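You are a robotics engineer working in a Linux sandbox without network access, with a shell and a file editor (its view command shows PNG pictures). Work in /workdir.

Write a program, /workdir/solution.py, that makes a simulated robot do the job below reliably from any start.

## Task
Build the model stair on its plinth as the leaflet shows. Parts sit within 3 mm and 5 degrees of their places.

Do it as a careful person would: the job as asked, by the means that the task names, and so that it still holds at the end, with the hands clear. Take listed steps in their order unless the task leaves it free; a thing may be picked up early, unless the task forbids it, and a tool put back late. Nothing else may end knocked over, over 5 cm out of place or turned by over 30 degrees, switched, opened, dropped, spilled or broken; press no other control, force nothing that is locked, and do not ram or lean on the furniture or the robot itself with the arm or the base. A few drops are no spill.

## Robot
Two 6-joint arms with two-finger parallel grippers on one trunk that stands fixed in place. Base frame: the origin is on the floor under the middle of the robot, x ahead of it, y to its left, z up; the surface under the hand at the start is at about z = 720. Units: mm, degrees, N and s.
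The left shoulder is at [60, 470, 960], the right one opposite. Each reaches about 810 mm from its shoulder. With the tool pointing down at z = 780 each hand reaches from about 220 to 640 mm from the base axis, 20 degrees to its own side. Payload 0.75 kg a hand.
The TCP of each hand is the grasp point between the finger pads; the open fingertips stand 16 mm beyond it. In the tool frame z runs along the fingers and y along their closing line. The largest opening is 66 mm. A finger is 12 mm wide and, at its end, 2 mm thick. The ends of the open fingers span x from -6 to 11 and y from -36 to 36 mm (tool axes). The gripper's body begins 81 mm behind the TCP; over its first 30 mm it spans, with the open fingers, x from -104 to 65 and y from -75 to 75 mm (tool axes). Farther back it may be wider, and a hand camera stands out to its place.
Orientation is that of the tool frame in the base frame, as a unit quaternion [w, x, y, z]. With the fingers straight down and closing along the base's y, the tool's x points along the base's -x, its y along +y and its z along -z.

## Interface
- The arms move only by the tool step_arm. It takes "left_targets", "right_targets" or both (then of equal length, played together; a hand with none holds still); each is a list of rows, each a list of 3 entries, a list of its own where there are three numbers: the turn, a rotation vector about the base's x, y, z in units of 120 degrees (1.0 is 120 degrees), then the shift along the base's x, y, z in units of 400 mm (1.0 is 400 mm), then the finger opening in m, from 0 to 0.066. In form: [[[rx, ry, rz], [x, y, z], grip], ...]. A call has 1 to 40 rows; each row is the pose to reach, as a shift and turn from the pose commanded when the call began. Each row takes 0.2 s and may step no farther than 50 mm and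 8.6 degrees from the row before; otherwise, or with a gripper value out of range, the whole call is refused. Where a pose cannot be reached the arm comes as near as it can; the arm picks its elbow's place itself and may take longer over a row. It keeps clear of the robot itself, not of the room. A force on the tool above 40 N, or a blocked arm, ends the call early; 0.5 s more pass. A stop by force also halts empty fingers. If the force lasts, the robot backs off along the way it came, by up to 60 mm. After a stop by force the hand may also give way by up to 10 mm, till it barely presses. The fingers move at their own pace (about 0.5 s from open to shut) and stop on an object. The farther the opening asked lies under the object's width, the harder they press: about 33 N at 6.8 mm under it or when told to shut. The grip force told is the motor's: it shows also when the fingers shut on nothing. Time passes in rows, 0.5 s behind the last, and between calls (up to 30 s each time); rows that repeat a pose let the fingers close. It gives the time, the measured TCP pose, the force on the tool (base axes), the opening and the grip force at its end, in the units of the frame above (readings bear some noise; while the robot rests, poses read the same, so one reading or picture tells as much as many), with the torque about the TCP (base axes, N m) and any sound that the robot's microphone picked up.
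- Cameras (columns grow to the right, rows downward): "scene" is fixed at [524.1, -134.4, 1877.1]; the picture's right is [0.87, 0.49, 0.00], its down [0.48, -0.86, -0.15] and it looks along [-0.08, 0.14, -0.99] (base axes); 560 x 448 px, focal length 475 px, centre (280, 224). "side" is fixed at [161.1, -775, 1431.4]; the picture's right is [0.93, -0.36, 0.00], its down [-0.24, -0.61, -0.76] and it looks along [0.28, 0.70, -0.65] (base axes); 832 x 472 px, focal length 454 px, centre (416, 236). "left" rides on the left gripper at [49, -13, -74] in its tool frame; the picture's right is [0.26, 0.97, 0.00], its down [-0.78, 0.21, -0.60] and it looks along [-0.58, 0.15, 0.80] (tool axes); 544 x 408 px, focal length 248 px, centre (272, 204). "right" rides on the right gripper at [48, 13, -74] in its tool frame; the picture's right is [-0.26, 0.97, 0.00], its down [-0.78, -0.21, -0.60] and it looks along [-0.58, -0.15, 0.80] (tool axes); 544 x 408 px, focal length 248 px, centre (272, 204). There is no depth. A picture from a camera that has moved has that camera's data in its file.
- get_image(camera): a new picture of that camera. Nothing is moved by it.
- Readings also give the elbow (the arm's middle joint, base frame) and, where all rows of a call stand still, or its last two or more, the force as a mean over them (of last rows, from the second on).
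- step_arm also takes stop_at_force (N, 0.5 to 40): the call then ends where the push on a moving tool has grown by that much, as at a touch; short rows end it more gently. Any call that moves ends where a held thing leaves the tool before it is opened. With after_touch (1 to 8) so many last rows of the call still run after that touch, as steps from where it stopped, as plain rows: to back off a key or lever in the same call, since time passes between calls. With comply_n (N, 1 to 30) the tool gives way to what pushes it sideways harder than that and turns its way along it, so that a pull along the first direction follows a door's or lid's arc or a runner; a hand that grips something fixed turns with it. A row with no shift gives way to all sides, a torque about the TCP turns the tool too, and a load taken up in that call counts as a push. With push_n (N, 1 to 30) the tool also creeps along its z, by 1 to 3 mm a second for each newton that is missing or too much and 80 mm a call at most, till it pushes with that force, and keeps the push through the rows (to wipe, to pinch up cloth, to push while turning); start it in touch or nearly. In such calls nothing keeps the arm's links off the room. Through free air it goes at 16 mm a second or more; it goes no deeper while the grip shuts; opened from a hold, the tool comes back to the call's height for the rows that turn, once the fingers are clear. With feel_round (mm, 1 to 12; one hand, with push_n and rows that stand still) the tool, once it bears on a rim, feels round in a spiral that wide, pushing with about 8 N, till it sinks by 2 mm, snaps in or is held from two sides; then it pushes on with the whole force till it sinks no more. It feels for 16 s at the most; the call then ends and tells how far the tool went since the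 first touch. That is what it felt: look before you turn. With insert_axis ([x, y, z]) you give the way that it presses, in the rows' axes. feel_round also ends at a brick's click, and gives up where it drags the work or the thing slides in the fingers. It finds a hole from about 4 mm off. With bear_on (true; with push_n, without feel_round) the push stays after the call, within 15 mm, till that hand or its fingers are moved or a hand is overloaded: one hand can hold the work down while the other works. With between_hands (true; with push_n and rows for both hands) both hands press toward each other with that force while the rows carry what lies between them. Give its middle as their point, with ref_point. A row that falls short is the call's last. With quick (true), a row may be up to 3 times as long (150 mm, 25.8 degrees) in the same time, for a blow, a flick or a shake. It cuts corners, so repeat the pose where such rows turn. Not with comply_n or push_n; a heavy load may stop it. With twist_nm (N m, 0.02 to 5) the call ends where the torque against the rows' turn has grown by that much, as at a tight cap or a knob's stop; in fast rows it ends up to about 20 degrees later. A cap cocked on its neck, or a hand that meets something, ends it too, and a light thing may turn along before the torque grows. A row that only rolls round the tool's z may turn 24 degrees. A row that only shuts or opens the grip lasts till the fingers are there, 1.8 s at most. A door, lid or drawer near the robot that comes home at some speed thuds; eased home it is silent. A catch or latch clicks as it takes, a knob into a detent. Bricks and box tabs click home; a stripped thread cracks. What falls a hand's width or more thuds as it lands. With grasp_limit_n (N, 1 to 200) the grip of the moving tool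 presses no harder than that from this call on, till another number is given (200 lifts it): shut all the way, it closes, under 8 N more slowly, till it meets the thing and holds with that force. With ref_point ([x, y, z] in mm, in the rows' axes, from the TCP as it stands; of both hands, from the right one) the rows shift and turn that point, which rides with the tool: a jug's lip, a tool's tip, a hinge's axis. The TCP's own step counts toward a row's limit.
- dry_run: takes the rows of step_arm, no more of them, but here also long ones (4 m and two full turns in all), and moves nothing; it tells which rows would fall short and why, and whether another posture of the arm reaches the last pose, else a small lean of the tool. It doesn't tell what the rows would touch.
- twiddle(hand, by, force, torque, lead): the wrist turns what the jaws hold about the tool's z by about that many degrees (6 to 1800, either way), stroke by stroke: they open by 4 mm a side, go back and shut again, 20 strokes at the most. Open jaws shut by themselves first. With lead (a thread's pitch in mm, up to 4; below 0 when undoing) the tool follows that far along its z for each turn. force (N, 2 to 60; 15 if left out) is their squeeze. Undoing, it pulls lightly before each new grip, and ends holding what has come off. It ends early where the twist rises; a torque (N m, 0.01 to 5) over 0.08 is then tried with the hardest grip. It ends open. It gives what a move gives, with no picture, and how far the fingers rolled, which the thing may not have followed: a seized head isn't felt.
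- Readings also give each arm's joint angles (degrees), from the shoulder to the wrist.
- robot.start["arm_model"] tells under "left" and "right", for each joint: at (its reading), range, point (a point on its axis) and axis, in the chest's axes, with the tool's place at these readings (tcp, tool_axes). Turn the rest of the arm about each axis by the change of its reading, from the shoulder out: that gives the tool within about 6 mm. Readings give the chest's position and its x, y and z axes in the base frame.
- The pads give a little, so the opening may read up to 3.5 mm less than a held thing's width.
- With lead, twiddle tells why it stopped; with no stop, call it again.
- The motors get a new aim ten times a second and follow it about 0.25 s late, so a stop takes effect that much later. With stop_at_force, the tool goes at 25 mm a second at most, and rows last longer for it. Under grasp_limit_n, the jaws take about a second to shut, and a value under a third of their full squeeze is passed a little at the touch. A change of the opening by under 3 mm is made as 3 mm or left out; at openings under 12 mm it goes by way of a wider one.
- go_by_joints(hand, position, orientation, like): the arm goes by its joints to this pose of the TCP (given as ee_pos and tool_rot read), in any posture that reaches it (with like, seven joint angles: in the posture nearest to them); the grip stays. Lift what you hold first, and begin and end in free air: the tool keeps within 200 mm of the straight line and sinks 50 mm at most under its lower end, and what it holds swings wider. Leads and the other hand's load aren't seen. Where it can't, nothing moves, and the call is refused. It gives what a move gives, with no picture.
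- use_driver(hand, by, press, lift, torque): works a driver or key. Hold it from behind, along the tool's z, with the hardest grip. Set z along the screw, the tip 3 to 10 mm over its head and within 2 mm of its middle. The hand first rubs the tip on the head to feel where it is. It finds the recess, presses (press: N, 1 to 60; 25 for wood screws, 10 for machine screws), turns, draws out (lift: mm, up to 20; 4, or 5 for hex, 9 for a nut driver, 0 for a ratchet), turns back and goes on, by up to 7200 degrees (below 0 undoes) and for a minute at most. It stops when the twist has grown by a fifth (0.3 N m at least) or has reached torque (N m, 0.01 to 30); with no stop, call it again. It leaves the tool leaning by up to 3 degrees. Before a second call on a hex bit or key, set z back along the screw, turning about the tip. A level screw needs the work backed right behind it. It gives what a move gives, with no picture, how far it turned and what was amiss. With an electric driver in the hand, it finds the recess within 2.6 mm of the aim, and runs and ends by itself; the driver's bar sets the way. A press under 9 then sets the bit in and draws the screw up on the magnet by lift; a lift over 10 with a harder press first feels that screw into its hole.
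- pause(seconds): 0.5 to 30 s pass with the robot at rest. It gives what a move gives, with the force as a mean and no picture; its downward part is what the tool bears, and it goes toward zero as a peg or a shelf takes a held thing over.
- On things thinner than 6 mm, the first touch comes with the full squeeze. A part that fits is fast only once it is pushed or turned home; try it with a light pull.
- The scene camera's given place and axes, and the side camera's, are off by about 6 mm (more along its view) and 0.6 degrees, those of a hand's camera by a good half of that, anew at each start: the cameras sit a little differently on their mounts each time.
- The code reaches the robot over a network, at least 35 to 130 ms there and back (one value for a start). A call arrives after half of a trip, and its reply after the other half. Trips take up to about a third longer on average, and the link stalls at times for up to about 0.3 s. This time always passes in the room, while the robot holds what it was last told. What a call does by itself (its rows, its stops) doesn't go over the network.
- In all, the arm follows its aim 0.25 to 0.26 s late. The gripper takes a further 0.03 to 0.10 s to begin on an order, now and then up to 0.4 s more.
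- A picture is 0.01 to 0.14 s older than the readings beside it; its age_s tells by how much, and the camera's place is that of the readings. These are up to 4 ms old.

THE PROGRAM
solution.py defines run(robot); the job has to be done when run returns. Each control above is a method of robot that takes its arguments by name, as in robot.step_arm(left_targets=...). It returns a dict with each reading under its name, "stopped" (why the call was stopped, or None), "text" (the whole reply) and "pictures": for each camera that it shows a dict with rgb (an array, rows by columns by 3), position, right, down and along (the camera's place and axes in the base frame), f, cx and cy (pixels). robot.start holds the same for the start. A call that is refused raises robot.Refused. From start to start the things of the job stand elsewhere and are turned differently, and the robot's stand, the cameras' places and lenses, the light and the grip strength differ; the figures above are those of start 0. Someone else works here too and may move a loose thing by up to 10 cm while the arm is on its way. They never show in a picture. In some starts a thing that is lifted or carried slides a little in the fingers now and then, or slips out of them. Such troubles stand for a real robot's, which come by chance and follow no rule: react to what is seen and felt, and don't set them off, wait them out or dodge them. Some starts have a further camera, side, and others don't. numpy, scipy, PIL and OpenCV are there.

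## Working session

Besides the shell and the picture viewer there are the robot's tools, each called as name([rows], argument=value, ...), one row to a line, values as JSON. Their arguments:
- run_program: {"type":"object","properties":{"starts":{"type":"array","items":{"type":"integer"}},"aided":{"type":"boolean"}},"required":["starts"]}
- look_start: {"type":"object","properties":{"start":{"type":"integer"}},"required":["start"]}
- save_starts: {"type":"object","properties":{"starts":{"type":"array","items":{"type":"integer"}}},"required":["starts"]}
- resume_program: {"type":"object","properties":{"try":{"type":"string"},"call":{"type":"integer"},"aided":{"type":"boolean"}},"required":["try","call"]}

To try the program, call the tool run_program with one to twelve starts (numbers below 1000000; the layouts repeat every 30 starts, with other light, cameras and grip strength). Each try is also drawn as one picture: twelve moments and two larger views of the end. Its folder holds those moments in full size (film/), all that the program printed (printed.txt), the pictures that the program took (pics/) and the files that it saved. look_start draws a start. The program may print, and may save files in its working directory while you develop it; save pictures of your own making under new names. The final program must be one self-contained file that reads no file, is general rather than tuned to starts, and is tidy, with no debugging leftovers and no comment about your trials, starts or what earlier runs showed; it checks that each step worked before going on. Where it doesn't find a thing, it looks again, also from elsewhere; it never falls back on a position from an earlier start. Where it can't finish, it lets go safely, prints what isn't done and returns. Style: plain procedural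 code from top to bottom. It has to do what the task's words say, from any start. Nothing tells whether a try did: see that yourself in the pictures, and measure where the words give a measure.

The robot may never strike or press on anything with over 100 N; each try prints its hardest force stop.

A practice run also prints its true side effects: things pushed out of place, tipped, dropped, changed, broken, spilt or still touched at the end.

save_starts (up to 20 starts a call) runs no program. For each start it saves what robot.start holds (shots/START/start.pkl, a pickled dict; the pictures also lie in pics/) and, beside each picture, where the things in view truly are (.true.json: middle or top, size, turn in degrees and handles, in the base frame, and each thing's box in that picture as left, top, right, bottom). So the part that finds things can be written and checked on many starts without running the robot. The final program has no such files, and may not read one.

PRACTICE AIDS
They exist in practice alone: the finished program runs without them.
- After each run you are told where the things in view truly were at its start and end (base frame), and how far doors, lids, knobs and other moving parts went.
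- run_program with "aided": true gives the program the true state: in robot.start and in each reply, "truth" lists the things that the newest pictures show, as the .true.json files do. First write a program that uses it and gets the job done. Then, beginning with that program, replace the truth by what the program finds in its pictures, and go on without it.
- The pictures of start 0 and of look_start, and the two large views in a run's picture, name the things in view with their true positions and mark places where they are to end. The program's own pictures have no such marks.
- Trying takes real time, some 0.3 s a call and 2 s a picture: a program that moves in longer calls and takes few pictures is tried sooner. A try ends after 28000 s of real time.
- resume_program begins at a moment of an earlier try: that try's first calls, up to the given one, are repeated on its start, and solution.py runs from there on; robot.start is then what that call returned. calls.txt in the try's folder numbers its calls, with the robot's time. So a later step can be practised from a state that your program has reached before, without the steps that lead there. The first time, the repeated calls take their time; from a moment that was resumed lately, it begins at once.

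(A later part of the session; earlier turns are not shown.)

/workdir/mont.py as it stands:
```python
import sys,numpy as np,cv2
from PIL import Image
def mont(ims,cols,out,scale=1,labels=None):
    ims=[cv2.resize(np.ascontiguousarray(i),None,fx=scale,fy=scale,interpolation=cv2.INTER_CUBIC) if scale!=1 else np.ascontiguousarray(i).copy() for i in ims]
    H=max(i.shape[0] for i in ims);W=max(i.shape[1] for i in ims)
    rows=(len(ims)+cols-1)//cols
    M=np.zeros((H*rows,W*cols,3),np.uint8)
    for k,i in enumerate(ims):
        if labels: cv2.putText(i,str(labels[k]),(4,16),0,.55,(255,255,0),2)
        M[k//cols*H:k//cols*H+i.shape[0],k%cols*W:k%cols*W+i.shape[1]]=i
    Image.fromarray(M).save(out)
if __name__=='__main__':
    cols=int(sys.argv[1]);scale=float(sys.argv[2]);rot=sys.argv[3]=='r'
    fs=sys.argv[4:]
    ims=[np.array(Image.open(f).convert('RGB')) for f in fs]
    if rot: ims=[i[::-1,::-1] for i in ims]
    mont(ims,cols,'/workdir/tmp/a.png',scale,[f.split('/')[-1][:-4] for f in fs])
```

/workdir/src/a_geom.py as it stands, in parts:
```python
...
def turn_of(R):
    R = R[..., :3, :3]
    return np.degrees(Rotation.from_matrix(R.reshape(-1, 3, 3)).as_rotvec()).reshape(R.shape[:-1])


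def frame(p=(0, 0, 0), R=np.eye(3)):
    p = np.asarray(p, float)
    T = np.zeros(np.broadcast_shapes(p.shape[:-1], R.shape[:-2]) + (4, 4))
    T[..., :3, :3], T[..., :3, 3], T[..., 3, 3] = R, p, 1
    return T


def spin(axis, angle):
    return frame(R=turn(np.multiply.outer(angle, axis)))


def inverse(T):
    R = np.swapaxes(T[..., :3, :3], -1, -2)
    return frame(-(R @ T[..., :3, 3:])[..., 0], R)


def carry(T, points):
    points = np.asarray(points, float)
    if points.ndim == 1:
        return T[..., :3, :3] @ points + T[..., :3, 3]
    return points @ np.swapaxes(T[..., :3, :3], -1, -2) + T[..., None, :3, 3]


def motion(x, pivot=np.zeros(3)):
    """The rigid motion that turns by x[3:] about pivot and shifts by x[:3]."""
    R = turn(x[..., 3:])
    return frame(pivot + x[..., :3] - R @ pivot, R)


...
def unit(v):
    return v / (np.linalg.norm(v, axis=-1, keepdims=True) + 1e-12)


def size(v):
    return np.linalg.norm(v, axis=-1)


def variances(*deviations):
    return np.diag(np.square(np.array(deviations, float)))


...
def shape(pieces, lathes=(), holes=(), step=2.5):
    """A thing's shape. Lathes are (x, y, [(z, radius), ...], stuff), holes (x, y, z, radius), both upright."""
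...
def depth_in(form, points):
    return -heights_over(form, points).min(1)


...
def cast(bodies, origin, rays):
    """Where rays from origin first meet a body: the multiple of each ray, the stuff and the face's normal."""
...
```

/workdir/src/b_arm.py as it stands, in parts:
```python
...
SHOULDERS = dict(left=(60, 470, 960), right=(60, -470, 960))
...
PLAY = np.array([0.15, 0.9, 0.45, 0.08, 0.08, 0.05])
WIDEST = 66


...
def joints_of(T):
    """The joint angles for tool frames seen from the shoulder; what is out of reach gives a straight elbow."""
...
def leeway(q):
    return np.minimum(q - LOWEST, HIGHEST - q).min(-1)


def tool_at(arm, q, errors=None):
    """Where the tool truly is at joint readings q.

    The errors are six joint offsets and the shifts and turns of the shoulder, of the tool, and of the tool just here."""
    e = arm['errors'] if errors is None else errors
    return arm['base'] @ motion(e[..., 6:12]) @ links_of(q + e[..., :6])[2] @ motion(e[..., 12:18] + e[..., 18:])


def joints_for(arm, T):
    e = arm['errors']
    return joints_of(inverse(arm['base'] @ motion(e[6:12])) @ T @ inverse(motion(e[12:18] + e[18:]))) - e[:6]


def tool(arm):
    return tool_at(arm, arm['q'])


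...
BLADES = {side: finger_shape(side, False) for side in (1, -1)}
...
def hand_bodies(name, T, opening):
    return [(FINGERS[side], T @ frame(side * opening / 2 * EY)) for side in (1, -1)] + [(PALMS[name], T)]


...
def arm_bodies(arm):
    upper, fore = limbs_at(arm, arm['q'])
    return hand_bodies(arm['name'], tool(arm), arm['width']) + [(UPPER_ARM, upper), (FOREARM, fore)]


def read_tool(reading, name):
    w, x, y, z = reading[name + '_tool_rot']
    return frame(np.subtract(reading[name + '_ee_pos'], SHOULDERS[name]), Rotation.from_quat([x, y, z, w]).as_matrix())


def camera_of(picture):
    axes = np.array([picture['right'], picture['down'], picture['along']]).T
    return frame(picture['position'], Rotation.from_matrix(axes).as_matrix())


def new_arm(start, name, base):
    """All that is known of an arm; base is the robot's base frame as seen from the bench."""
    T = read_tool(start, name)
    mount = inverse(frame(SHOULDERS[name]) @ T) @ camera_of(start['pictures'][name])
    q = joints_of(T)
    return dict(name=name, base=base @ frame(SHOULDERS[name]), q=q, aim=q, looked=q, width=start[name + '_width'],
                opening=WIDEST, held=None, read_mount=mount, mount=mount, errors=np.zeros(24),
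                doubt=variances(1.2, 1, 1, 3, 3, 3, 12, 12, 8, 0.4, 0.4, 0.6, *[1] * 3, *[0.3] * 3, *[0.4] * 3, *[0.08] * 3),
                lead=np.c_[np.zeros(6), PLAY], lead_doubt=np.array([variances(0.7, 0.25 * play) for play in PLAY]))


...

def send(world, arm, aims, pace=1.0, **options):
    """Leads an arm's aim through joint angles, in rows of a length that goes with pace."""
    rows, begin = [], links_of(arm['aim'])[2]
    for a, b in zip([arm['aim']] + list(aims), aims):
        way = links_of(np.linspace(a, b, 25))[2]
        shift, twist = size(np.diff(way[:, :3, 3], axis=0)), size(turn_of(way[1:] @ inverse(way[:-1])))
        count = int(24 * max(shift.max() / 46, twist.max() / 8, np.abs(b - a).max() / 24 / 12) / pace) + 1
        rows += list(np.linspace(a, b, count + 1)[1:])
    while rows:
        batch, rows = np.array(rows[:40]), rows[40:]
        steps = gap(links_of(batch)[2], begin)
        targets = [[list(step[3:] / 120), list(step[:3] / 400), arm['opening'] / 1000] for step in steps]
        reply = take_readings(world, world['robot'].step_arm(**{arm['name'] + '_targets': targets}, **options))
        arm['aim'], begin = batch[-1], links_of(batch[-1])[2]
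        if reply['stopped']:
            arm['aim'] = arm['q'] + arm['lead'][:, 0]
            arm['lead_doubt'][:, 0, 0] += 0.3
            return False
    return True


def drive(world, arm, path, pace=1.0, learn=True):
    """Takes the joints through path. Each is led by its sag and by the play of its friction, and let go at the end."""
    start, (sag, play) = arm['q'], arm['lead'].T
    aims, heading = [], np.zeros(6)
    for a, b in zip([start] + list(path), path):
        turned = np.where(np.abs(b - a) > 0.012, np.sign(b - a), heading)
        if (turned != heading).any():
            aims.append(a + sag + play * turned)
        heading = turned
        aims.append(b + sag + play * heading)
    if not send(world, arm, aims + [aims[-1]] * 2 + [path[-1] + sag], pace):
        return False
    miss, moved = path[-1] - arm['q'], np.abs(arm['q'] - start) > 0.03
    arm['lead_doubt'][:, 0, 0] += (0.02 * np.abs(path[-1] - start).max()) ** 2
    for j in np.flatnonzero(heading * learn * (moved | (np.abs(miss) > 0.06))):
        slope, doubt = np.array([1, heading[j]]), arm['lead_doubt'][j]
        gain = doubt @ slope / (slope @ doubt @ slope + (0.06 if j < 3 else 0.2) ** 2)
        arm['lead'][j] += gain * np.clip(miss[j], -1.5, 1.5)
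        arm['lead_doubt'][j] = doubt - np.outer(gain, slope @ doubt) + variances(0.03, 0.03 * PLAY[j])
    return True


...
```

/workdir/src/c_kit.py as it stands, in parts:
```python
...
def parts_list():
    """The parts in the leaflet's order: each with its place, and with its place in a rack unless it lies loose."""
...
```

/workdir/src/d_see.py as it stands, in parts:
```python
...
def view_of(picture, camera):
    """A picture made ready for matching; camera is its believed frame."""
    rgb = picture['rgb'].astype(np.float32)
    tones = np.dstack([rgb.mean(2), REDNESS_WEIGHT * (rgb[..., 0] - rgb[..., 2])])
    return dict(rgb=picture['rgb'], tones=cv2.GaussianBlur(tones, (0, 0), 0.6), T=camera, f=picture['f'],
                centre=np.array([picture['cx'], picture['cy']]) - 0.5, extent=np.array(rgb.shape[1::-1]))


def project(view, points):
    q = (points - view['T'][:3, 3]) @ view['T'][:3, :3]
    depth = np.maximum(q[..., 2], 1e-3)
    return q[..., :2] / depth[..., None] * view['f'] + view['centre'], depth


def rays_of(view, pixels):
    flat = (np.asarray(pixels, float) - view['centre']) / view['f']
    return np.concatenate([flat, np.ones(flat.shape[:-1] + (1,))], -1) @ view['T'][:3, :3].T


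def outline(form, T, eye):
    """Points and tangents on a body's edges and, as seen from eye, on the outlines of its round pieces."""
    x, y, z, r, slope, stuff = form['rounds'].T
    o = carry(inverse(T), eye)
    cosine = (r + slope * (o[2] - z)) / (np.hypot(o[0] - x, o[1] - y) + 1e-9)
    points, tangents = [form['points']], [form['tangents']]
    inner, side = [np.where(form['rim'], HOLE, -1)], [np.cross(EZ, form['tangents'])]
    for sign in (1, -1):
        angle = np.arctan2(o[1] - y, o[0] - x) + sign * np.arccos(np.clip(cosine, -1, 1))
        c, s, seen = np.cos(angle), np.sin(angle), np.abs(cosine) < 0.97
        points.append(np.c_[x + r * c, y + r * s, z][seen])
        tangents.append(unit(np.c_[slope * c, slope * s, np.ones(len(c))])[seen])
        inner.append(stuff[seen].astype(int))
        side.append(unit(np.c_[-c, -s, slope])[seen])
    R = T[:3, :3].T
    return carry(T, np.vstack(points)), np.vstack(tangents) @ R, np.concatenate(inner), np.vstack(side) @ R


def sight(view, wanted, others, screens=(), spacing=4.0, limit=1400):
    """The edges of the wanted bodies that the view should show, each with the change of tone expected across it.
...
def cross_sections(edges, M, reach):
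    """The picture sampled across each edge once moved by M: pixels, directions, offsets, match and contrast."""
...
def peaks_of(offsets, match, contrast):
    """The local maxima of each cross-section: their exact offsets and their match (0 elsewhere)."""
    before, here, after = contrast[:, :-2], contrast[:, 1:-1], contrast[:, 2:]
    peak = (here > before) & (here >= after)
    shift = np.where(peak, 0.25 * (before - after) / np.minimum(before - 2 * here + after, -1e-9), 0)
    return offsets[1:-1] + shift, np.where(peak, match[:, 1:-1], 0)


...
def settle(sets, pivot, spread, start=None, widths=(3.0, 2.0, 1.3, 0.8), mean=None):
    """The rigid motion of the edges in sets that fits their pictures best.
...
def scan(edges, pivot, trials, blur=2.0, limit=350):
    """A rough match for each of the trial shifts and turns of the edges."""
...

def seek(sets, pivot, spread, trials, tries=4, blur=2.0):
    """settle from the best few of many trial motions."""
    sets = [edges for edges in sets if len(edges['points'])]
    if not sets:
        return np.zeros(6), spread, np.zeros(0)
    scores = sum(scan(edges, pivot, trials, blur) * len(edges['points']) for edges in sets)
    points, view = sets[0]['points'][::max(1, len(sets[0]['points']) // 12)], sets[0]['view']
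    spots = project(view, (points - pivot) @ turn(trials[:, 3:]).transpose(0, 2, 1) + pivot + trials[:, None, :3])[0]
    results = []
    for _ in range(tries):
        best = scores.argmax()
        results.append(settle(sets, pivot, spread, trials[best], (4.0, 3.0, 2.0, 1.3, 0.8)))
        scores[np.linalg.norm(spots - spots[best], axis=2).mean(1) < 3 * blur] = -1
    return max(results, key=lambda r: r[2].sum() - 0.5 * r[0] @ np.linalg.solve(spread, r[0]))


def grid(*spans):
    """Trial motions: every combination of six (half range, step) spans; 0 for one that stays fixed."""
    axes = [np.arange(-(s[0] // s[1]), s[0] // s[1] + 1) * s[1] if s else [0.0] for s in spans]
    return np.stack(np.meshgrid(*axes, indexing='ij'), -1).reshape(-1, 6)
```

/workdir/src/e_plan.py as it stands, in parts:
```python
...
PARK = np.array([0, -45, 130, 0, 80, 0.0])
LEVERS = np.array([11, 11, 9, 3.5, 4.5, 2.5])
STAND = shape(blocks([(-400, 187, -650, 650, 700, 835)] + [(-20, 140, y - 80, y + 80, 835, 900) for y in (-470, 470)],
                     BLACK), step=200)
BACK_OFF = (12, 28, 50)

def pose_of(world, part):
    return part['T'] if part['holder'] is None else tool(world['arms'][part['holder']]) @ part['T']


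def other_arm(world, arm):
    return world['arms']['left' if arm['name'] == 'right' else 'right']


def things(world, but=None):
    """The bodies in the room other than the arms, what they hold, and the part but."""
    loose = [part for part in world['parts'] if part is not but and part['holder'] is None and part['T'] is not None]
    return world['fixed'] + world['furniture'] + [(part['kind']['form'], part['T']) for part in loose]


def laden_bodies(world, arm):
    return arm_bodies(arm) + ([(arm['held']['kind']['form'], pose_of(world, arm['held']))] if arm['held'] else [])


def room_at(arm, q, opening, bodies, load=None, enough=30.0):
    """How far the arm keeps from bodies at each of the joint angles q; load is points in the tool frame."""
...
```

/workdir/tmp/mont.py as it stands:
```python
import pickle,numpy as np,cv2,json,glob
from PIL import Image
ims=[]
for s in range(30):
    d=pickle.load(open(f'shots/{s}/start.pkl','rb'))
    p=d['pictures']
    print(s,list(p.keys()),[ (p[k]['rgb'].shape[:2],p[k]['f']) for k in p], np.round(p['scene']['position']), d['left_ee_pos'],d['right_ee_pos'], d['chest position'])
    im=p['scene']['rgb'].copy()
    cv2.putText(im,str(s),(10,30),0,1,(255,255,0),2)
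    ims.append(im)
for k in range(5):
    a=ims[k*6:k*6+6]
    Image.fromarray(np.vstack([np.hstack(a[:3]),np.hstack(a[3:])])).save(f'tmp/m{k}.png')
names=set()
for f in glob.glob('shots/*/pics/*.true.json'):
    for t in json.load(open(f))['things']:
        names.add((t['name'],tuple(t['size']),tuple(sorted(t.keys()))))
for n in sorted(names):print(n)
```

```bash
cd /workdir; python3 - <<'E'
s=open('src/d_see.py').read()
a=s.index('def seek(')
s=s[:a]+'''def seek(edges, pivot, spread, trials=None):
    """settle, where the edges may lie too far from their places for that alone: from the best of many trial motions."""
    view, points = edges['view'], edges['points'][::len(edges['points']) // 12 + 1]
    root, chance = np.linalg.cholesky(spread).T, np.random.default_rng(0)

    def spots(x):
        return project(view, carry(motion(x, pivot), points))[0]

    span = np.sqrt(((spots(0.1 * root) - spots(np.zeros(6))) ** 2).sum((0, 2)).mean()) * 10
    if span < 2:
        return settle([edges], pivot, spread)
    if trials is None:
        trials = chance.normal(size=(int(min(3000, 30 * span ** 2)), 6)) @ root * 1.25
    for blur, count, width in ((min(5, 1 + span / 5), 24, 0.3), (min(3, 1 + span / 10), 10, 0.12), (1.5, 3, 0)):
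        scores, places, best = scan(edges, pivot, trials, blur), spots(trials), []
        for _ in range(count):
            best.append(scores.argmax())
            scores[size(places - places[best[-1]]).mean(1) < 1.5 * blur] -= 1
        near = chance.normal(size=(int(np.clip(5 * span, 12, 70)), 1, 6)) @ root * width * min(1, 25 / span)
        starts, trials = trials[best], np.vstack([trials[best], (trials[best] + near).reshape(-1, 6)])
    results = [settle([edges], pivot, spread, start, (4.0, 3.0, 2.0, 1.3, 0.8)) for start in [np.zeros(6), *starts]]
    return max(results, key=lambda r: 0.3 * r[2].sum() - 0.5 * r[0] @ np.linalg.solve(spread, r[0]))


def some(edges, keep):
    return {key: value if key == 'view' else value[keep] for key, value in edges.items()}


'''+s[s.index('def grid('):]
open('src/d_see.py','w').write(s)

s=open('src/b_arm.py').read()
a=s.index('def new_arm(');b=s.index('def send(')
s=s[:a]+'''def new_arm(start, name, errors, span):
    """All that is known of an arm; its errors are that span of the world's."""
    T = read_tool(start, name)
    mount = inverse(frame(SHOULDERS[name]) @ T) @ camera_of(start['pictures'][name])
    q = joints_of(T)
    return dict(name=name, base=frame(SHOULDERS[name]), q=q, aim=q, width=start[name + '_width'], opening=WIDEST,
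                held=None, read_mount=mount, mount=mount, errors=errors[span], span=span, lead=np.c_[np.zeros(6), PLAY],
                lead_doubt=np.array([variances(0.7, 0.25 * play) for play in PLAY]))


def take_readings(world, reply):
    """Notes where the arms are; the error that a tool has just where it stands fades as it moves on."""
    for name, arm in world['arms'].items():
        q, local = joints_of(read_tool(reply, name)), slice(arm['span'].stop - 6, arm['span'].stop)
        kept = np.exp(-size((q - arm['q']) * LEVERS) / 150)
        world['errors'][local] *= kept
        world['doubt'][local] *= kept
        world['doubt'][:, local] *= kept
        world['doubt'][local, local] += (1 - kept ** 2) * ARM_DOUBT[18:, 18:]
        arm.update(q=q, width=reply[name + '_width'])
    return reply


'''+s[b:]
s=s.replace('''WIDEST = 66
''','''LEVERS = np.array([11, 11, 9, 3.5, 4.5, 2.5])
ARM_DOUBT = variances(1.2, 1, 1, 3, 3, 3, 14, 14, 10, 0.5, 0.5, 0.7, 1, 1, 1, 0.4, 0.4, 0.4, 0.5, 0.5, 0.5, 0.12, 0.12, 0.12)
WIDEST = 66
''').replace("(0.06 if j < 3 else 0.2)","(0.1 if j < 3 else 0.3)")
s=s.replace('''        if reply['stopped']:
''','''        if reply['stopped']:
            log('STOPPED', arm['name'], reply['stopped'], reply[arm['name'] + '_ft_force'])  #D
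''').replace('''    arm['lead_doubt'][:, 0, 0] += (0.02''','''    trace('drive', arm['name'], start, path[-1], arm['q'], heading, arm['lead'].copy(), learn, arm['held'] and arm['held']['name'])  #D
    arm['lead_doubt'][:, 0, 0] += (0.02''')
open('src/b_arm.py','w').write(s)
s=open('src/e_plan.py').read()
s=s.replace("LEVERS = np.array([11, 11, 9, 3.5, 4.5, 2.5])\n","")
s+='''

def viewpoint(world, arm, points, reach=(140, 230), part=None, crosswise=None, more=(), seed=0):
    """Joint angles from which the arm's camera has a good view of points, or None.

    The part does not count as hiding them; the view should run across the line from crosswise; more are further bodies."""
    chance, count, middle = np.random.default_rng(seed), 5000, points.mean(0)
    azimuth, slant, roll, far = chance.uniform((0, 12, 0, reach[0]), (360, 72, 360, reach[1]), (count, 4)).T
    cameras = frame(middle) @ spin(EZ, azimuth) @ spin(EY, 180 - slant) @ spin(EZ, roll) @ frame(np.outer(far, -EZ)) @ spin(EX, -20)
    q, eyes = joints_for(arm, cameras @ inverse(arm['mount'])), cameras[:, :3, 3]
    costs = np.maximum(12 - leeway(q), 0) / 8 + size((q - arm['q']) * LEVERS) / 1500 + far / 100 + np.abs(slant - 45) / 60
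    if crosswise is not None:
        costs += 3 * (unit(eyes - middle) @ unit(crosswise - middle)) ** 2
    best = np.flatnonzero(leeway(q) > 2)
    best = best[np.argsort(costs[best] + chance.uniform(0, 1.5, len(best)))[:160]]
    other = other_arm(world, arm)
    around = things(world, part) + arm_bodies(other) + list(more)
    if len(best):
        best = best[room_at(arm, q[best], WIDEST, things(world) + laden_bodies(world, other) + list(more)) > 24][:60]
    for k in best:
        seen = (points - eyes[k]) @ cameras[k, :3, :3]
        hidden = cast(around + hand_bodies(arm['name'], cameras[k] @ inverse(arm['mount']), WIDEST)[:2], eyes[k], points - eyes[k])
        shown = (np.abs(seen[:, :2]) < seen[:, 2:] * (1, 0.75)).all(1) & (hidden[0] > 1 - 2 / seen[:, 2])
        costs[k] += 6 * (1 - shown.mean())
    return q[best[costs[best].argmin()]] if len(best) else None
'''
open('src/e_plan.py','w').write(s)
E
cat > src/f_look.py <<'E'
# ---------------------------------------------------------------- looking
# One Kalman filter holds the errors of both arms and, in its last six places, that of the part in question.

PART = slice(48, 54)
PINCH = np.array([PAD, 0, 12])
FIT_FLOOR = variances(0.12, 0.12, 0.12, 0.06, 0.06, 0.06)


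def doubt_part(world, *deviations):
    """Takes up a part whose pose is this uncertain: in the tool's axes if it is held, else in the bench's."""
    world['doubt'][PART] = world['doubt'][:, PART] = 0
    world['doubt'][PART, PART] = variances(*deviations)


def hand_view(world, arm):
    picture = world['robot'].get_image(camera=arm['name'])['pictures'][arm['name']]
    arm['q'] = joints_of(inverse(frame(SHOULDERS[arm['name']])) @ camera_of(picture) @ inverse(arm['read_mount']))
    return dict(view_of(picture, tool(arm) @ arm['mount']), arm=arm)


def edges_in(world, view, part=None):
    """The edges that a view should show of the part, or else of the plinth, the racks and the stair so far."""
    bodies = {id(p): (p['kind']['form'], pose_of(world, p)) for p in world['parts'] if p['T'] is not None}
    standing = world['fixed'] + [bodies.pop(id(p)) for p in world['parts'] if p['done'] and p is not part]
    screens = [body for arm in world['arms'].values() for body in arm_bodies(arm)[:2 if arm is view.get('arm') else 5]]
    if part is None:
        return sight(view, standing, [], screens + list(bodies.values()))
    own = bodies.pop(id(part))
    return sight(view, [own], standing + list(bodies.values()), screens, spacing=3.0)


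def correct(world, view, part=None, least=0.3):
    """Fits the part, or else the standing things, to a hand's view and corrects all beliefs; gives how well they match."""
    arm, errors, holder = view['arm'], world['errors'], part and world['arms'].get(part['holder'])
    about = None if part is None else PINCH if holder else carry(part['T'], part['kind']['middle'])

    def shown(e):
        T = np.eye(4) if part is None else motion(e[..., PART], about) @ part['T']
        T = tool_at(holder, holder['q'], e[..., holder['span']]) @ T if holder else T
        return view['T'] @ inverse(tool_at(arm, arm['q'], e[..., arm['span']]) @ arm['mount']) @ T

    view['T'] = tool(arm) @ arm['mount']
    edges = edges_in(world, view, part)
    if len(edges['points']) < 15:
        log('   few edges', arm['name'], part and part['name'], len(edges['points']))  #D
        return None
    pivot, before = edges['points'].mean(0), shown(errors)
    slopes = gap(shown(errors + 0.01 * np.eye(54)), before, pivot).T / 0.01
    spread = slopes @ world['doubt'] @ slopes.T + FIT_FLOOR
    x, left, match = seek(edges, pivot, spread)
    if np.abs(x).max() > 1.5:
        moved = edges_in(world, dict(view, T=inverse(motion(x, pivot)) @ view['T']), part) if part is None else None
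        if part is not None:
            kept, part['T'] = part['T'], part['T'] @ inverse(before) @ motion(x, pivot) @ before
            moved, part['T'] = edges_in(world, view, part), kept
            back = inverse(motion(x, pivot))
            moved.update(points=carry(back, moved['points']), tangents=moved['tangents'] @ back[:3, :3].T)
        if len(moved['points']) >= 15:
            edges = dict(moved, view=view)
            x, left, match = settle([edges], pivot, spread, x)
    quality = np.average(match, weights=np.where(edges['sure'], 1, 0.3))
    shot(view, edges, motion(x, pivot), part and part['name'], quality, x, left, spread)  #D
    if quality < least:
        return quality
    gain, fitted, e = world['doubt'] @ slopes.T @ np.linalg.inv(spread), motion(x, pivot) @ before, errors
    for _ in range(3):
        e = errors + gain @ (gap(fitted, shown(e), pivot) + slopes @ (e - errors))
    errors[:] = e
    world['doubt'] -= gain @ (spread - left) @ gain.T
    world['doubt'] = (world['doubt'] + world['doubt'].T) / 2
    if part is not None:
        part['T'] = motion(errors[PART], about) @ part['T']
        errors[PART] = 0
    return quality


def look(world, arms, part=None):
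    """Takes a picture with each of the arms; gives the best match of the part, or None if it should not show in any."""
    views = [hand_view(world, arm) for arm in arms]
    for view in views:
        correct(world, view)
    matches = [correct(world, view, part) for view in views if part is not None]
    return max([match for match in matches if match is not None], default=None)


def fit_mount(start, arm):
    """Finds how a camera sits on its hand from the outline of the fingers in its picture."""
    view = view_of(start['pictures'][arm['name']], arm['mount'])
    edges = sight(view, [(BLADES[side], frame(side * arm['width'] / 2 * EY)) for side in (1, -1)], [])
    edges, pivot = some(edges, edges['sure'] & (edges['points'][:, 2] > -31)), arm['mount'][:3, 3]
    x, _, match = seek(edges, pivot, variances(4, 4, 4, 0.3, 0.3, 0.3), grid((12, 1.5), (9, 1.5), (12, 1.5), 0, 0, 0))
    log('mount', arm['name'], x, match.mean())  #D
    if match.mean() > 0.4:
        arm['mount'] = inverse(motion(x, pivot)) @ arm['mount']


def scene_view(world):
    picture = world['robot'].get_image(camera='scene')['pictures']['scene']
    return view_of(picture, world.get('scene', camera_of(picture)))


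def fit_bench(world):
    """Finds the plinth and the racks in the scene camera's picture, and sets the bench frame by them."""
    view = scene_view(world)
    camera, base = view['T'], frame((-520, 0, -720))
    for spread, trials in ((variances(60, 60, 6, 0.4, 0.4, 2), grid((200, 8), (240, 8), 0, 0, 0, (4, 4))),
                           (variances(4, 4, 6, 0.4, 0.4, 1), None)):
        edges = sight(dict(view, T=base @ camera), world['fixed'], [(p['kind']['form'], p['T']) for p in world['parts'] if p['racked']])
        x, _, match = seek(edges, np.zeros(3), spread, trials)
        shot(edges['view'], edges, motion(x), 'bench', match.mean(), x, _, spread)  #D
        base = inverse(motion(x)) @ base
    world['scene'] = base @ camera
    origin = inverse(base)[:3, 3]
    world['base'] = spin(EZ, turn_of(base)[2]) @ frame((-origin[0], -origin[1], -origin[2]))
    for name, arm in world['arms'].items():
        arm['base'] = world['base'] @ frame(SHOULDERS[name])
    world['furniture'] = [(BENCH_TOP, np.eye(4)), (STAND, world['base'])]
    return match.mean() > 0.2


def fit_leaflet(world, view):
    """Finds the leaflet, which stands behind the plinth, by its outline."""
    guess = frame((150, 220, 0))
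    edges = sight(view, [(LEAFLET, guess)], [])
    edges = some(edges, edges['sure'] & (edges['points'][:, 0] < 301))
    x, _, match = seek(edges, guess[:3, 3], variances(50, 90, 2, 0.3, 0.3, 10), grid((100, 8), (220, 8), 0, 0, 0, (28, 4)))
    shot(view, edges, motion(x, guess[:3, 3]), 'leaflet', match.mean(), x, _, _)  #D
    world['furniture'].append((LEAFLET, motion(x, guess[:3, 3]) @ guess))


def traces_of(world, view, part):
    """Where a view has the part's colour, and where it has that colour though nothing known would give it."""
    width, height = view['extent']
    pixels = np.stack(np.meshgrid(np.arange(0.5, width, 2), np.arange(0.5, height, 2)), -1)
    rays, eye = rays_of(view, pixels.reshape(-1, 2)), view['T'][:3, 3]
    arms = [body for arm in world['arms'].values() for body in arm_bodies(arm)[:2 if arm is view.get('arm') else 5]]
    reach, stuff, _ = cast(things(world, part) + arms, eye, rays)
    stuff[reach > 1e5] = BLACK
    stuff = cv2.resize(stuff.reshape(pixels.shape[:2]).astype(np.uint8), (width, height), interpolation=cv2.INTER_NEAREST)
    rgb = cv2.GaussianBlur(view['rgb'].astype(np.float32), (0, 0), 0.7)
    if (stuff == BENCH).mean() > 0.05:
        rgb *= np.array([127, 126, 123]) / np.median(rgb[stuff == BENCH], axis=0)
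    bright, red = rgb.mean(2), (rgb[..., 0] - rgb[..., 2]) / (rgb.mean(2) + 10)
    if part['kind']['stuff'] == OAK:
        like = np.clip((red - 0.3) / 0.25, 0, 1) * np.clip((rgb[..., 1] / (rgb[..., 0] + 1) - 0.62) / 0.08, 0, 1)
    else:
        like = np.clip((bright - 140) / 35, 0, 1) * (np.abs(red) < 0.15)
    known = cv2.dilate(np.isin(stuff, (part['kind']['stuff'], BLACK, PAPER)).astype(np.uint8), np.ones((5, 5)))
    return like.astype(np.float32), (like * (1 - known)).astype(np.float32), (eye + rays * reach[:, None]).reshape(*pixels.shape[:2], 3)


def candidates(world, view, part, rests, near=None, count=5):
    """Poses in which the part may lie in a view, the best first, each with its score; near is (point, distance)."""
    kind, chance = part['kind'], np.random.default_rng(0)
    like, new, ground = traces_of(world, view, part)
    weights = new[::2, ::2] ** 2 * (1 if near is None else size(ground - near[0]) < near[1])
    if weights.sum() < 2:
        return []
    inner = chance.uniform(kind['form']['low'], kind['form']['high'], (600, 3))
    inner, found = inner[depth_in(kind['form'], inner) > 0.5][:50], []
    for rest in rests:
        lying = frame(-carry(rest, kind['form']['corners'])[:, 2].min() * EZ) @ frame(-carry(rest, kind['middle']) * (1, 1, 0)) @ rest
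        points = carry(lying, inner)
        seeds = ground.reshape(-1, 3)[chance.choice(weights.size, 6000, p=(weights / weights.sum()).ravel())]
        poses = frame(seeds) @ spin(EZ, chance.uniform(0, 360, 6000)) @ frame(-points[chance.integers(len(points), size=6000)] * (1, 1, 0))
        for step in (4, 2, 0):
            pixels = np.clip(project(view, carry(poses, points))[0], -9, 9999).astype(np.float32)
            scores, best = cv2.remap(0.3 * like + 0.7 * new, pixels, None, cv2.INTER_LINEAR).mean(1), []
            left = scores.copy()
            for _ in range(4 * count if step else count):
                best.append(left.argmax())
                left[size(pixels - pixels[best[-1]]).mean(1) < 0.15 * size(np.ptp(pixels[best[-1]], axis=0))] -= 1
            scores, poses = scores[best], poses[best]
            if step:
                poses = (poses[:, None] @ motion(chance.normal(size=(60, 6)) * step * (1, 1, 0, 0, 0, 1) * (np.arange(60) > 0)[:, None])).reshape(-1, 4, 4)
        found += [(score, pose @ lying) for score, pose in zip(scores, poses) if score > 0.25]
    results, kept = [], part['T']
    for colour, T in sorted(found, key=lambda entry: -entry[0])[:3 * count]:
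        corners = carry(T, kind['form']['corners'])
        top = carry(T, kind['skin']) * (1, 1, 0) + (corners[:, 2].max() + 25) * EZ
        T = frame((np.percentile([top[0, 2] - cast(things(world, part), point, -EZ[None])[0][0] for point in top[::len(top) // 12 + 1]], 80) - corners[:, 2].min()) * EZ) @ T
        for spread in (variances(5, 5, 1, 0.5, 0.5, 12 if size(kind['form']['high'] - kind['form']['low']) < 70 else 3), variances(1.5, 1.5, 1, 0.5, 0.5, 2)):
            part['T'] = T
            edges, pivot, match = edges_in(world, view, part), carry(T, kind['middle']), np.zeros(1)
            if len(edges['points']) > 5:
                x, _, match = seek(edges, pivot, spread)
                T = motion(x, pivot) @ T
        pixels = np.clip(project(view, carry(T, inner))[0], -9, 9999).astype(np.float32)
        colour = cv2.remap(0.3 * like + 0.7 * new, pixels[None], None, cv2.INTER_LINEAR).mean()
        results.append((colour * match.mean(), T))
    part['T'] = kept
    return sorted(results, key=lambda entry: -entry[0])
E
cat > devhook.py <<'E'
# development helpers (not part of the final program)
import pickle,time,os
from PIL import Image
np.set_printoptions(precision=2,suppress=True,linewidth=200)
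DEV=dict(f=None,calls=0,clock=0,shots=0,trace=[],t0=time.time(),save=True,quiet=False)
def log(*a):
    if DEV['quiet']: return
    a=[round(float(x),2) if isinstance(x,(float,np.floating)) else x for x in a]
    print('[%d %.0f|%.0f]'%(DEV['calls'],DEV['clock'],time.time()-DEV['t0']),*a,file=DEV['f'],flush=True)
def trace(*a): DEV['trace'].append((DEV['calls'],)+a)
def overlay(view,sets,scale=2,crop=None,M=None):
    im=cv2.resize(np.ascontiguousarray(view['rgb']),None,fx=scale,fy=scale,interpolation=cv2.INTER_CUBIC)
    for e in sets:
        if not len(e['points']): continue
        e=dict(e,view=view)
        px,across,off,match,con=cross_sections(e,np.eye(4) if M is None else M,3)
        pl,m=peaks_of(off,match,con); g=(m*np.exp(-.5*(pl/.8)**2)).max(1)
        for p,gg in zip(px,g):
            q=(p+.5)*scale-.5
            if np.abs(q).max()<5000: cv2.circle(im,(int(q[0]*16),int(q[1]*16)),12,(0,255,0) if gg>.3 else (255,0,255),-1,cv2.LINE_AA,4)
    if crop: im=im[int(crop[1]*scale):int(crop[3]*scale),int(crop[0]*scale):int(crop[2]*scale)]
    return im
def shot(view,edges,M,name,quality,x,left,spread):
    if DEV['quiet']: return
    DEV['shots']+=1;n=DEV['shots'];who=view['arm']['name'] if 'arm' in view else 'scene'
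    log('   #%d'%n,who,name,'n',len(edges['points']),'q',quality,'x',x,'sd',np.sqrt(np.diag(left)).round(2))
    if DEV['save']:
        os.makedirs('dbg',exist_ok=True)
        pickle.dump(dict(png=cv2.imencode('.jpg',view['rgb'],[cv2.IMWRITE_JPEG_QUALITY,96,cv2.IMWRITE_JPEG_SAMPLING_FACTOR,cv2.IMWRITE_JPEG_SAMPLING_FACTOR_444])[1],f=view['f'],centre=view['centre'],T=view['T'],M=M,name=name,who=who,q=quality,
            poses=DEV['poses']() if 'poses' in DEV else None,
            edges={k:(v.astype(np.float32) if v.dtype==float else v) for k,v in edges.items() if k!='view'}),open('dbg/%d.pkl'%n,'wb'))
class Proxy:
    def __init__(s,r): s.r=r;s.start=r.start
    def __getattr__(s,n):
        def f(**k):
            DEV['calls']+=1;o=getattr(s.r,n)(**k);DEV['clock']=o.get('clock',DEV['clock']);return o
        return f
def keep_state(world,tag):
    w={k:v for k,v in world.items() if k not in('robot','fixed','furniture','parts','arms')}
    w['parts']=[{k:v for k,v in p.items() if k not in('kind','place')} for p in world['parts']]
    w['arms']={n:dict(a,held=a['held'] and a['held']['name']) for n,a in world['arms'].items()}
    w['leaflet']=world['furniture'][2][1];w['calls']=DEV['calls']
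    os.makedirs('st',exist_ok=True);pickle.dump(w,open('st/%s.pkl'%tag.replace(' ','_'),'wb'));pickle.dump(DEV['trace'],open('trace.pkl','wb'))
    log('STATE',tag,'call',DEV['calls'])
def load_state(world,path):
    w=pickle.load(open(path,'rb'))
    for p,s in zip(world['parts'],w.pop('parts')): p.update(s)
    arms=w.pop('arms');leaf=w.pop('leaflet');DEV['calls']=w.pop('calls');world.update(w)
    for n,a in arms.items():
        a['errors']=world['errors'][a['span']];a['held']=next((p for p in world['parts'] if p['name']==a['held']),None)
    world['arms']=arms;world['furniture']=[(BENCH_TOP,np.eye(4)),(STAND,world['base']),(LEAFLET,leaf)]
def begin(world):
    DEV['f']=open('log.txt','w');DEV['t0']=time.time();world['robot']=Proxy(world['robot'])
    DEV['poses']=lambda:{p['name']:(pose_of(world,p),p['done'],p['holder']) for p in world['parts'] if p['T'] is not None}|{n:(tool(a),a['width'],a['q']) for n,a in world['arms'].items()}
    if RESUME: load_state(world,RESUME);return True
def desc(g): return 'at %s dir %s cl %s'%(carry(g,[PAD,0,13]).round(0),g[:3,2].round(1),g[:3,1].round(0))
E
cat > dev.py <<'E'
import sys,pickle,glob,time
sys.path.insert(0,'/workdir')
from mont import mont
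RESUME=None;LAST=99
for _f in sorted(glob.glob('/workdir/src/*.py'))+['/workdir/devhook.py']: exec(compile(open(_f).read(),_f,'exec'),globals())
DEV['save']=False
def load_shot(run,n):
    d=pickle.load(open(glob.glob('/workdir/runs/%s*/dbg/%d.pkl'%(run,n))[0],'rb'))
    v=view_of(dict(rgb=cv2.imdecode(d['png'],1),f=d['f'],cx=d['centre'][0]+.5,cy=d['centre'][1]+.5),d['T'])
    d['view']=v;d['edges']={k:(x.astype(float) if x.dtype==np.float32 else x) for k,x in d['edges'].items()};d['edges']['view']=v
    return d
E
cat > build.py <<'E'
# usage: build.py final | build.py [last_part_index] [state file]
import sys,glob
text='\n\n'.join(open(f).read() for f in sorted(glob.glob('/workdir/src/*.py')))
if sys.argv[1:2]==['final']:
    text=''.join(l for l in text.splitlines(True) if not l.rstrip().endswith('#D'))
else:
    text+='\n\n'+open('/workdir/devhook.py').read()+'\nLAST=%s\nRESUME=%r\n'%(sys.argv[1] if sys.argv[1:] else 99,glob.glob('/workdir/runs/%s*/st/%s.pkl'%tuple(sys.argv[2:4]))[0] if sys.argv[2:] else None)
    if sys.argv[2:]:
        import pickle;print('resume at call',pickle.load(open(glob.glob('/workdir/runs/%s*/st/%s.pkl'%tuple(sys.argv[2:4]))[0],'rb'))['calls'])
open('/workdir/solution.py','w').write(text);compile(text,'solution.py','exec');print(text.count('\n'),'lines')
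E
cat > sh.py <<'E'
# usage: sh.py run [-r raw] [-z zoom on edges] [-c cols] n n n
from dev import *
a=sys.argv[1:];run=a.pop(0);raw='-r' in a;zoom='-z' in a;cols=3
if '-c' in a: i=a.index('-c');cols=int(a[i+1]);del a[i:i+2]
ims=[];W=1620//cols;H=W*3//4
for n in [int(x) for x in a if x[0]!='-']:
    d=load_shot(run,n);v=d['view'];x0,y0,w=0,0,v['extent'][0]
    if zoom:
        px=project(v,carry(d['M'],d['edges']['points']))[0];c=(px.min(0)+px.max(0))/2;w=min(540,max(120,np.ptp(px[:,0])*1.25,np.ptp(px[:,1])*1.6))
        x0,y0=np.clip(c-[w/2,w*3/8],0,v['extent']-[w,w*.75])
    s=W/w;im=overlay(v,[] if raw else [d['edges']],s,(x0,y0,x0+w,y0+w*.75),d['M']);im=cv2.resize(im,(W,H))
    cv2.putText(im,'%d %s %s %.2f'%(n,d['who'],d['name'],d['q']),(4,14),0,.5,(255,255,0),1);ims.append(im)
mont(ims,cols,'/workdir/tmp/a.png')
E
cat > tmp/t.py <<'E'
import sys;sys.path.insert(0,'/workdir/tmp')
from dev import *
import json
PARTS=parts_list();ims=[];DEV['quiet']=True
class R:
    def get_image(s,camera): return s.start
for k in map(int,sys.argv[1:]):
    r=R();r.start=s=pickle.load(open(f'shots/{k}/start.pkl','rb'));err=np.zeros(54)
    w=dict(robot=r,errors=err,doubt=np.eye(54),arms={n:new_arm(s,n,err,slice(24*i,24*i+24)) for i,n in enumerate(SHOULDERS)},parts=[dict(p) for p in PARTS],fixed=[(f,np.eye(4)) for f in [PLINTH]+RACKS])
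    t=time.time();ok=fit_bench(w);t1=time.time();v=scene_view(w);fit_leaflet(w,v);t2=time.time();out=[]
    for p in w['parts']:
        if p['T'] is None:
            c=candidates(w,v,p,p['kind']['rests'][:1],count=3);out.append('%.2f'%c[0][0] if c else '-')
            if c: p['T']=c[0][1]
    print(k,ok,inverse(w['base'])[:3,3]-[515,49,720],turn_of(w['base'])[2].round(1),'leaf',w['furniture'][2][1][:2,3],turn_of(w['furniture'][2][1])[2].round(),*out,'t %.1f %.1f %.1f'%(t1-t,t2-t1,time.time()-t2))
    ims.append(overlay(v,[sight(v,w['fixed']+w['furniture'][2:]+[(p['kind']['form'],p['T']) for p in w['parts'] if p['T'] is not None and not p['racked']],[])],1)[:,:540])
mont(ims,3,'tmp/a.png')
E
OMP_NUM_THREADS=1 PYTHONPATH=. python3 tmp/t.py 0 3 13 24 26 14
```

```text
Traceback (most recent call last):
  File "/workdir/tmp/t.py", line 2, in <module>
    from dev import *
  File "/workdir/dev.py", line 3, in <module>
    from mont import mont
  File "/workdir/mont.py", line 1, in <module>
    import sys,numpy as np,cv2
ModuleNotFoundError: No module named 'cv2'
```

```bash
cd /workdir; rm -f tmp/mont.py; OMP_NUM_THREADS=1 python3 tmp/t.py 0 3 13 24 26 14
```

```text
/workdir/src/d_see.py:185: RuntimeWarning: Mean of empty slice.
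  span = np.sqrt(((spots(0.1 * root) - spots(np.zeros(6))) ** 2).sum((0, 2)).mean()) * 10
numpy/_core/_methods.py:144: RuntimeWarning: invalid value encountered in scalar divide
  ret = ret.dtype.type(ret / rcount)
Traceback (most recent call last):
  File "/workdir/tmp/t.py", line 10, in <module>
    t=time.time();ok=fit_bench(w);t1=time.time();v=scene_view(w);fit_leaflet(w,v);t2=time.time();out=[]
                                                                 ~~~~~~~~~~~^^^^^
  File "/workdir/src/f_look.py", line 126, in fit_leaflet
    x, _, match = seek(edges, guess[:3, 3], variances(50, 90, 2, 0.3, 0.3, 10), grid((100, 8), (220, 8), 0, 0, 0, (28, 4)))
                  ~~~~^^^^^^^^^^^^^^^^^^^^^^^^^^^^^^^^^^^^^^^^^^^^^^^^^^^^^^^^^^^^^^^^^^^^^^^^^^^^^^^^^^^^^^^^^^^^^^^^^^^^^
  File "/workdir/src/d_see.py", line 191, in seek
    scores, places, best = scan(edges, pivot, trials, blur), spots(trials), []
                           ~~~~^^^^^^^^^^^^^^^^^^^^^^^^^^^^
  File "/workdir/src/d_see.py", line 171, in scan
    at = cv2.remap(field, np.clip(pixels, -9, 9999).astype(np.float32), None, cv2.INTER_LINEAR)
cv2.error: OpenCV(4.12.0) /io/opencv/modules/imgproc/src/imgwarp.cpp:1703: error: (-215:Assertion failed) !_map1.empty() in function 'remap'
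```

```bash
cd /workdir; python3 - <<'E'
s=open('src/f_look.py').read()
s=s.replace('''    edges = sight(view, [(LEAFLET, guess)], [])
    edges = some(edges, edges['sure'] & (edges['points'][:, 0] < 301))
''','''    edges = sight(view, [(LEAFLET, guess)], [])
    edges = some(edges, carry(inverse(guess), edges['points']) @ (260, 0, -150) < 100)
''')
open('src/f_look.py','w').write(s)
E
OMP_NUM_THREADS=1 python3 tmp/t.py 0 3 13 24 26 14
```

```text
0 True [-5.83  4.65  3.79] -0.5 leaf [151.03 241.88] 14.0 0.68 0.62 0.61 0.07 0.39 0.12 0.52 t 1.0 0.7 4.0
3 True [110.19 -49.12  -0.41] 0.3 leaf [140.41 329.26] -10.0 0.56 0.69 0.57 0.49 0.43 0.63 0.28 t 0.9 0.6 4.0
13 True [-49.84 -87.99  -0.62] 0.2 leaf [110.88 143.66] 9.0 0.11 0.31 0.19 0.08 0.45 0.60 0.57 t 1.1 0.6 4.1
24 True [-49.87  55.01  -1.47] -0.1 leaf [204.66 153.86] -2.0 0.60 0.59 0.58 0.52 0.36 0.17 0.44 t 0.9 0.6 3.6
26 True [ -1.1   11.33 -14.13] 0.3 leaf [153.58 278.47] 3.0 0.72 0.69 0.66 0.66 0.48 0.08 0.08 t 0.8 0.5 3.7
14 True [52.24 -7.15  1.8 ] 0.5 leaf [102.82 284.63] 4.0 0.71 0.65 0.65 0.64 0.37 0.17 0.51 t 0.9 0.7 3.7
```

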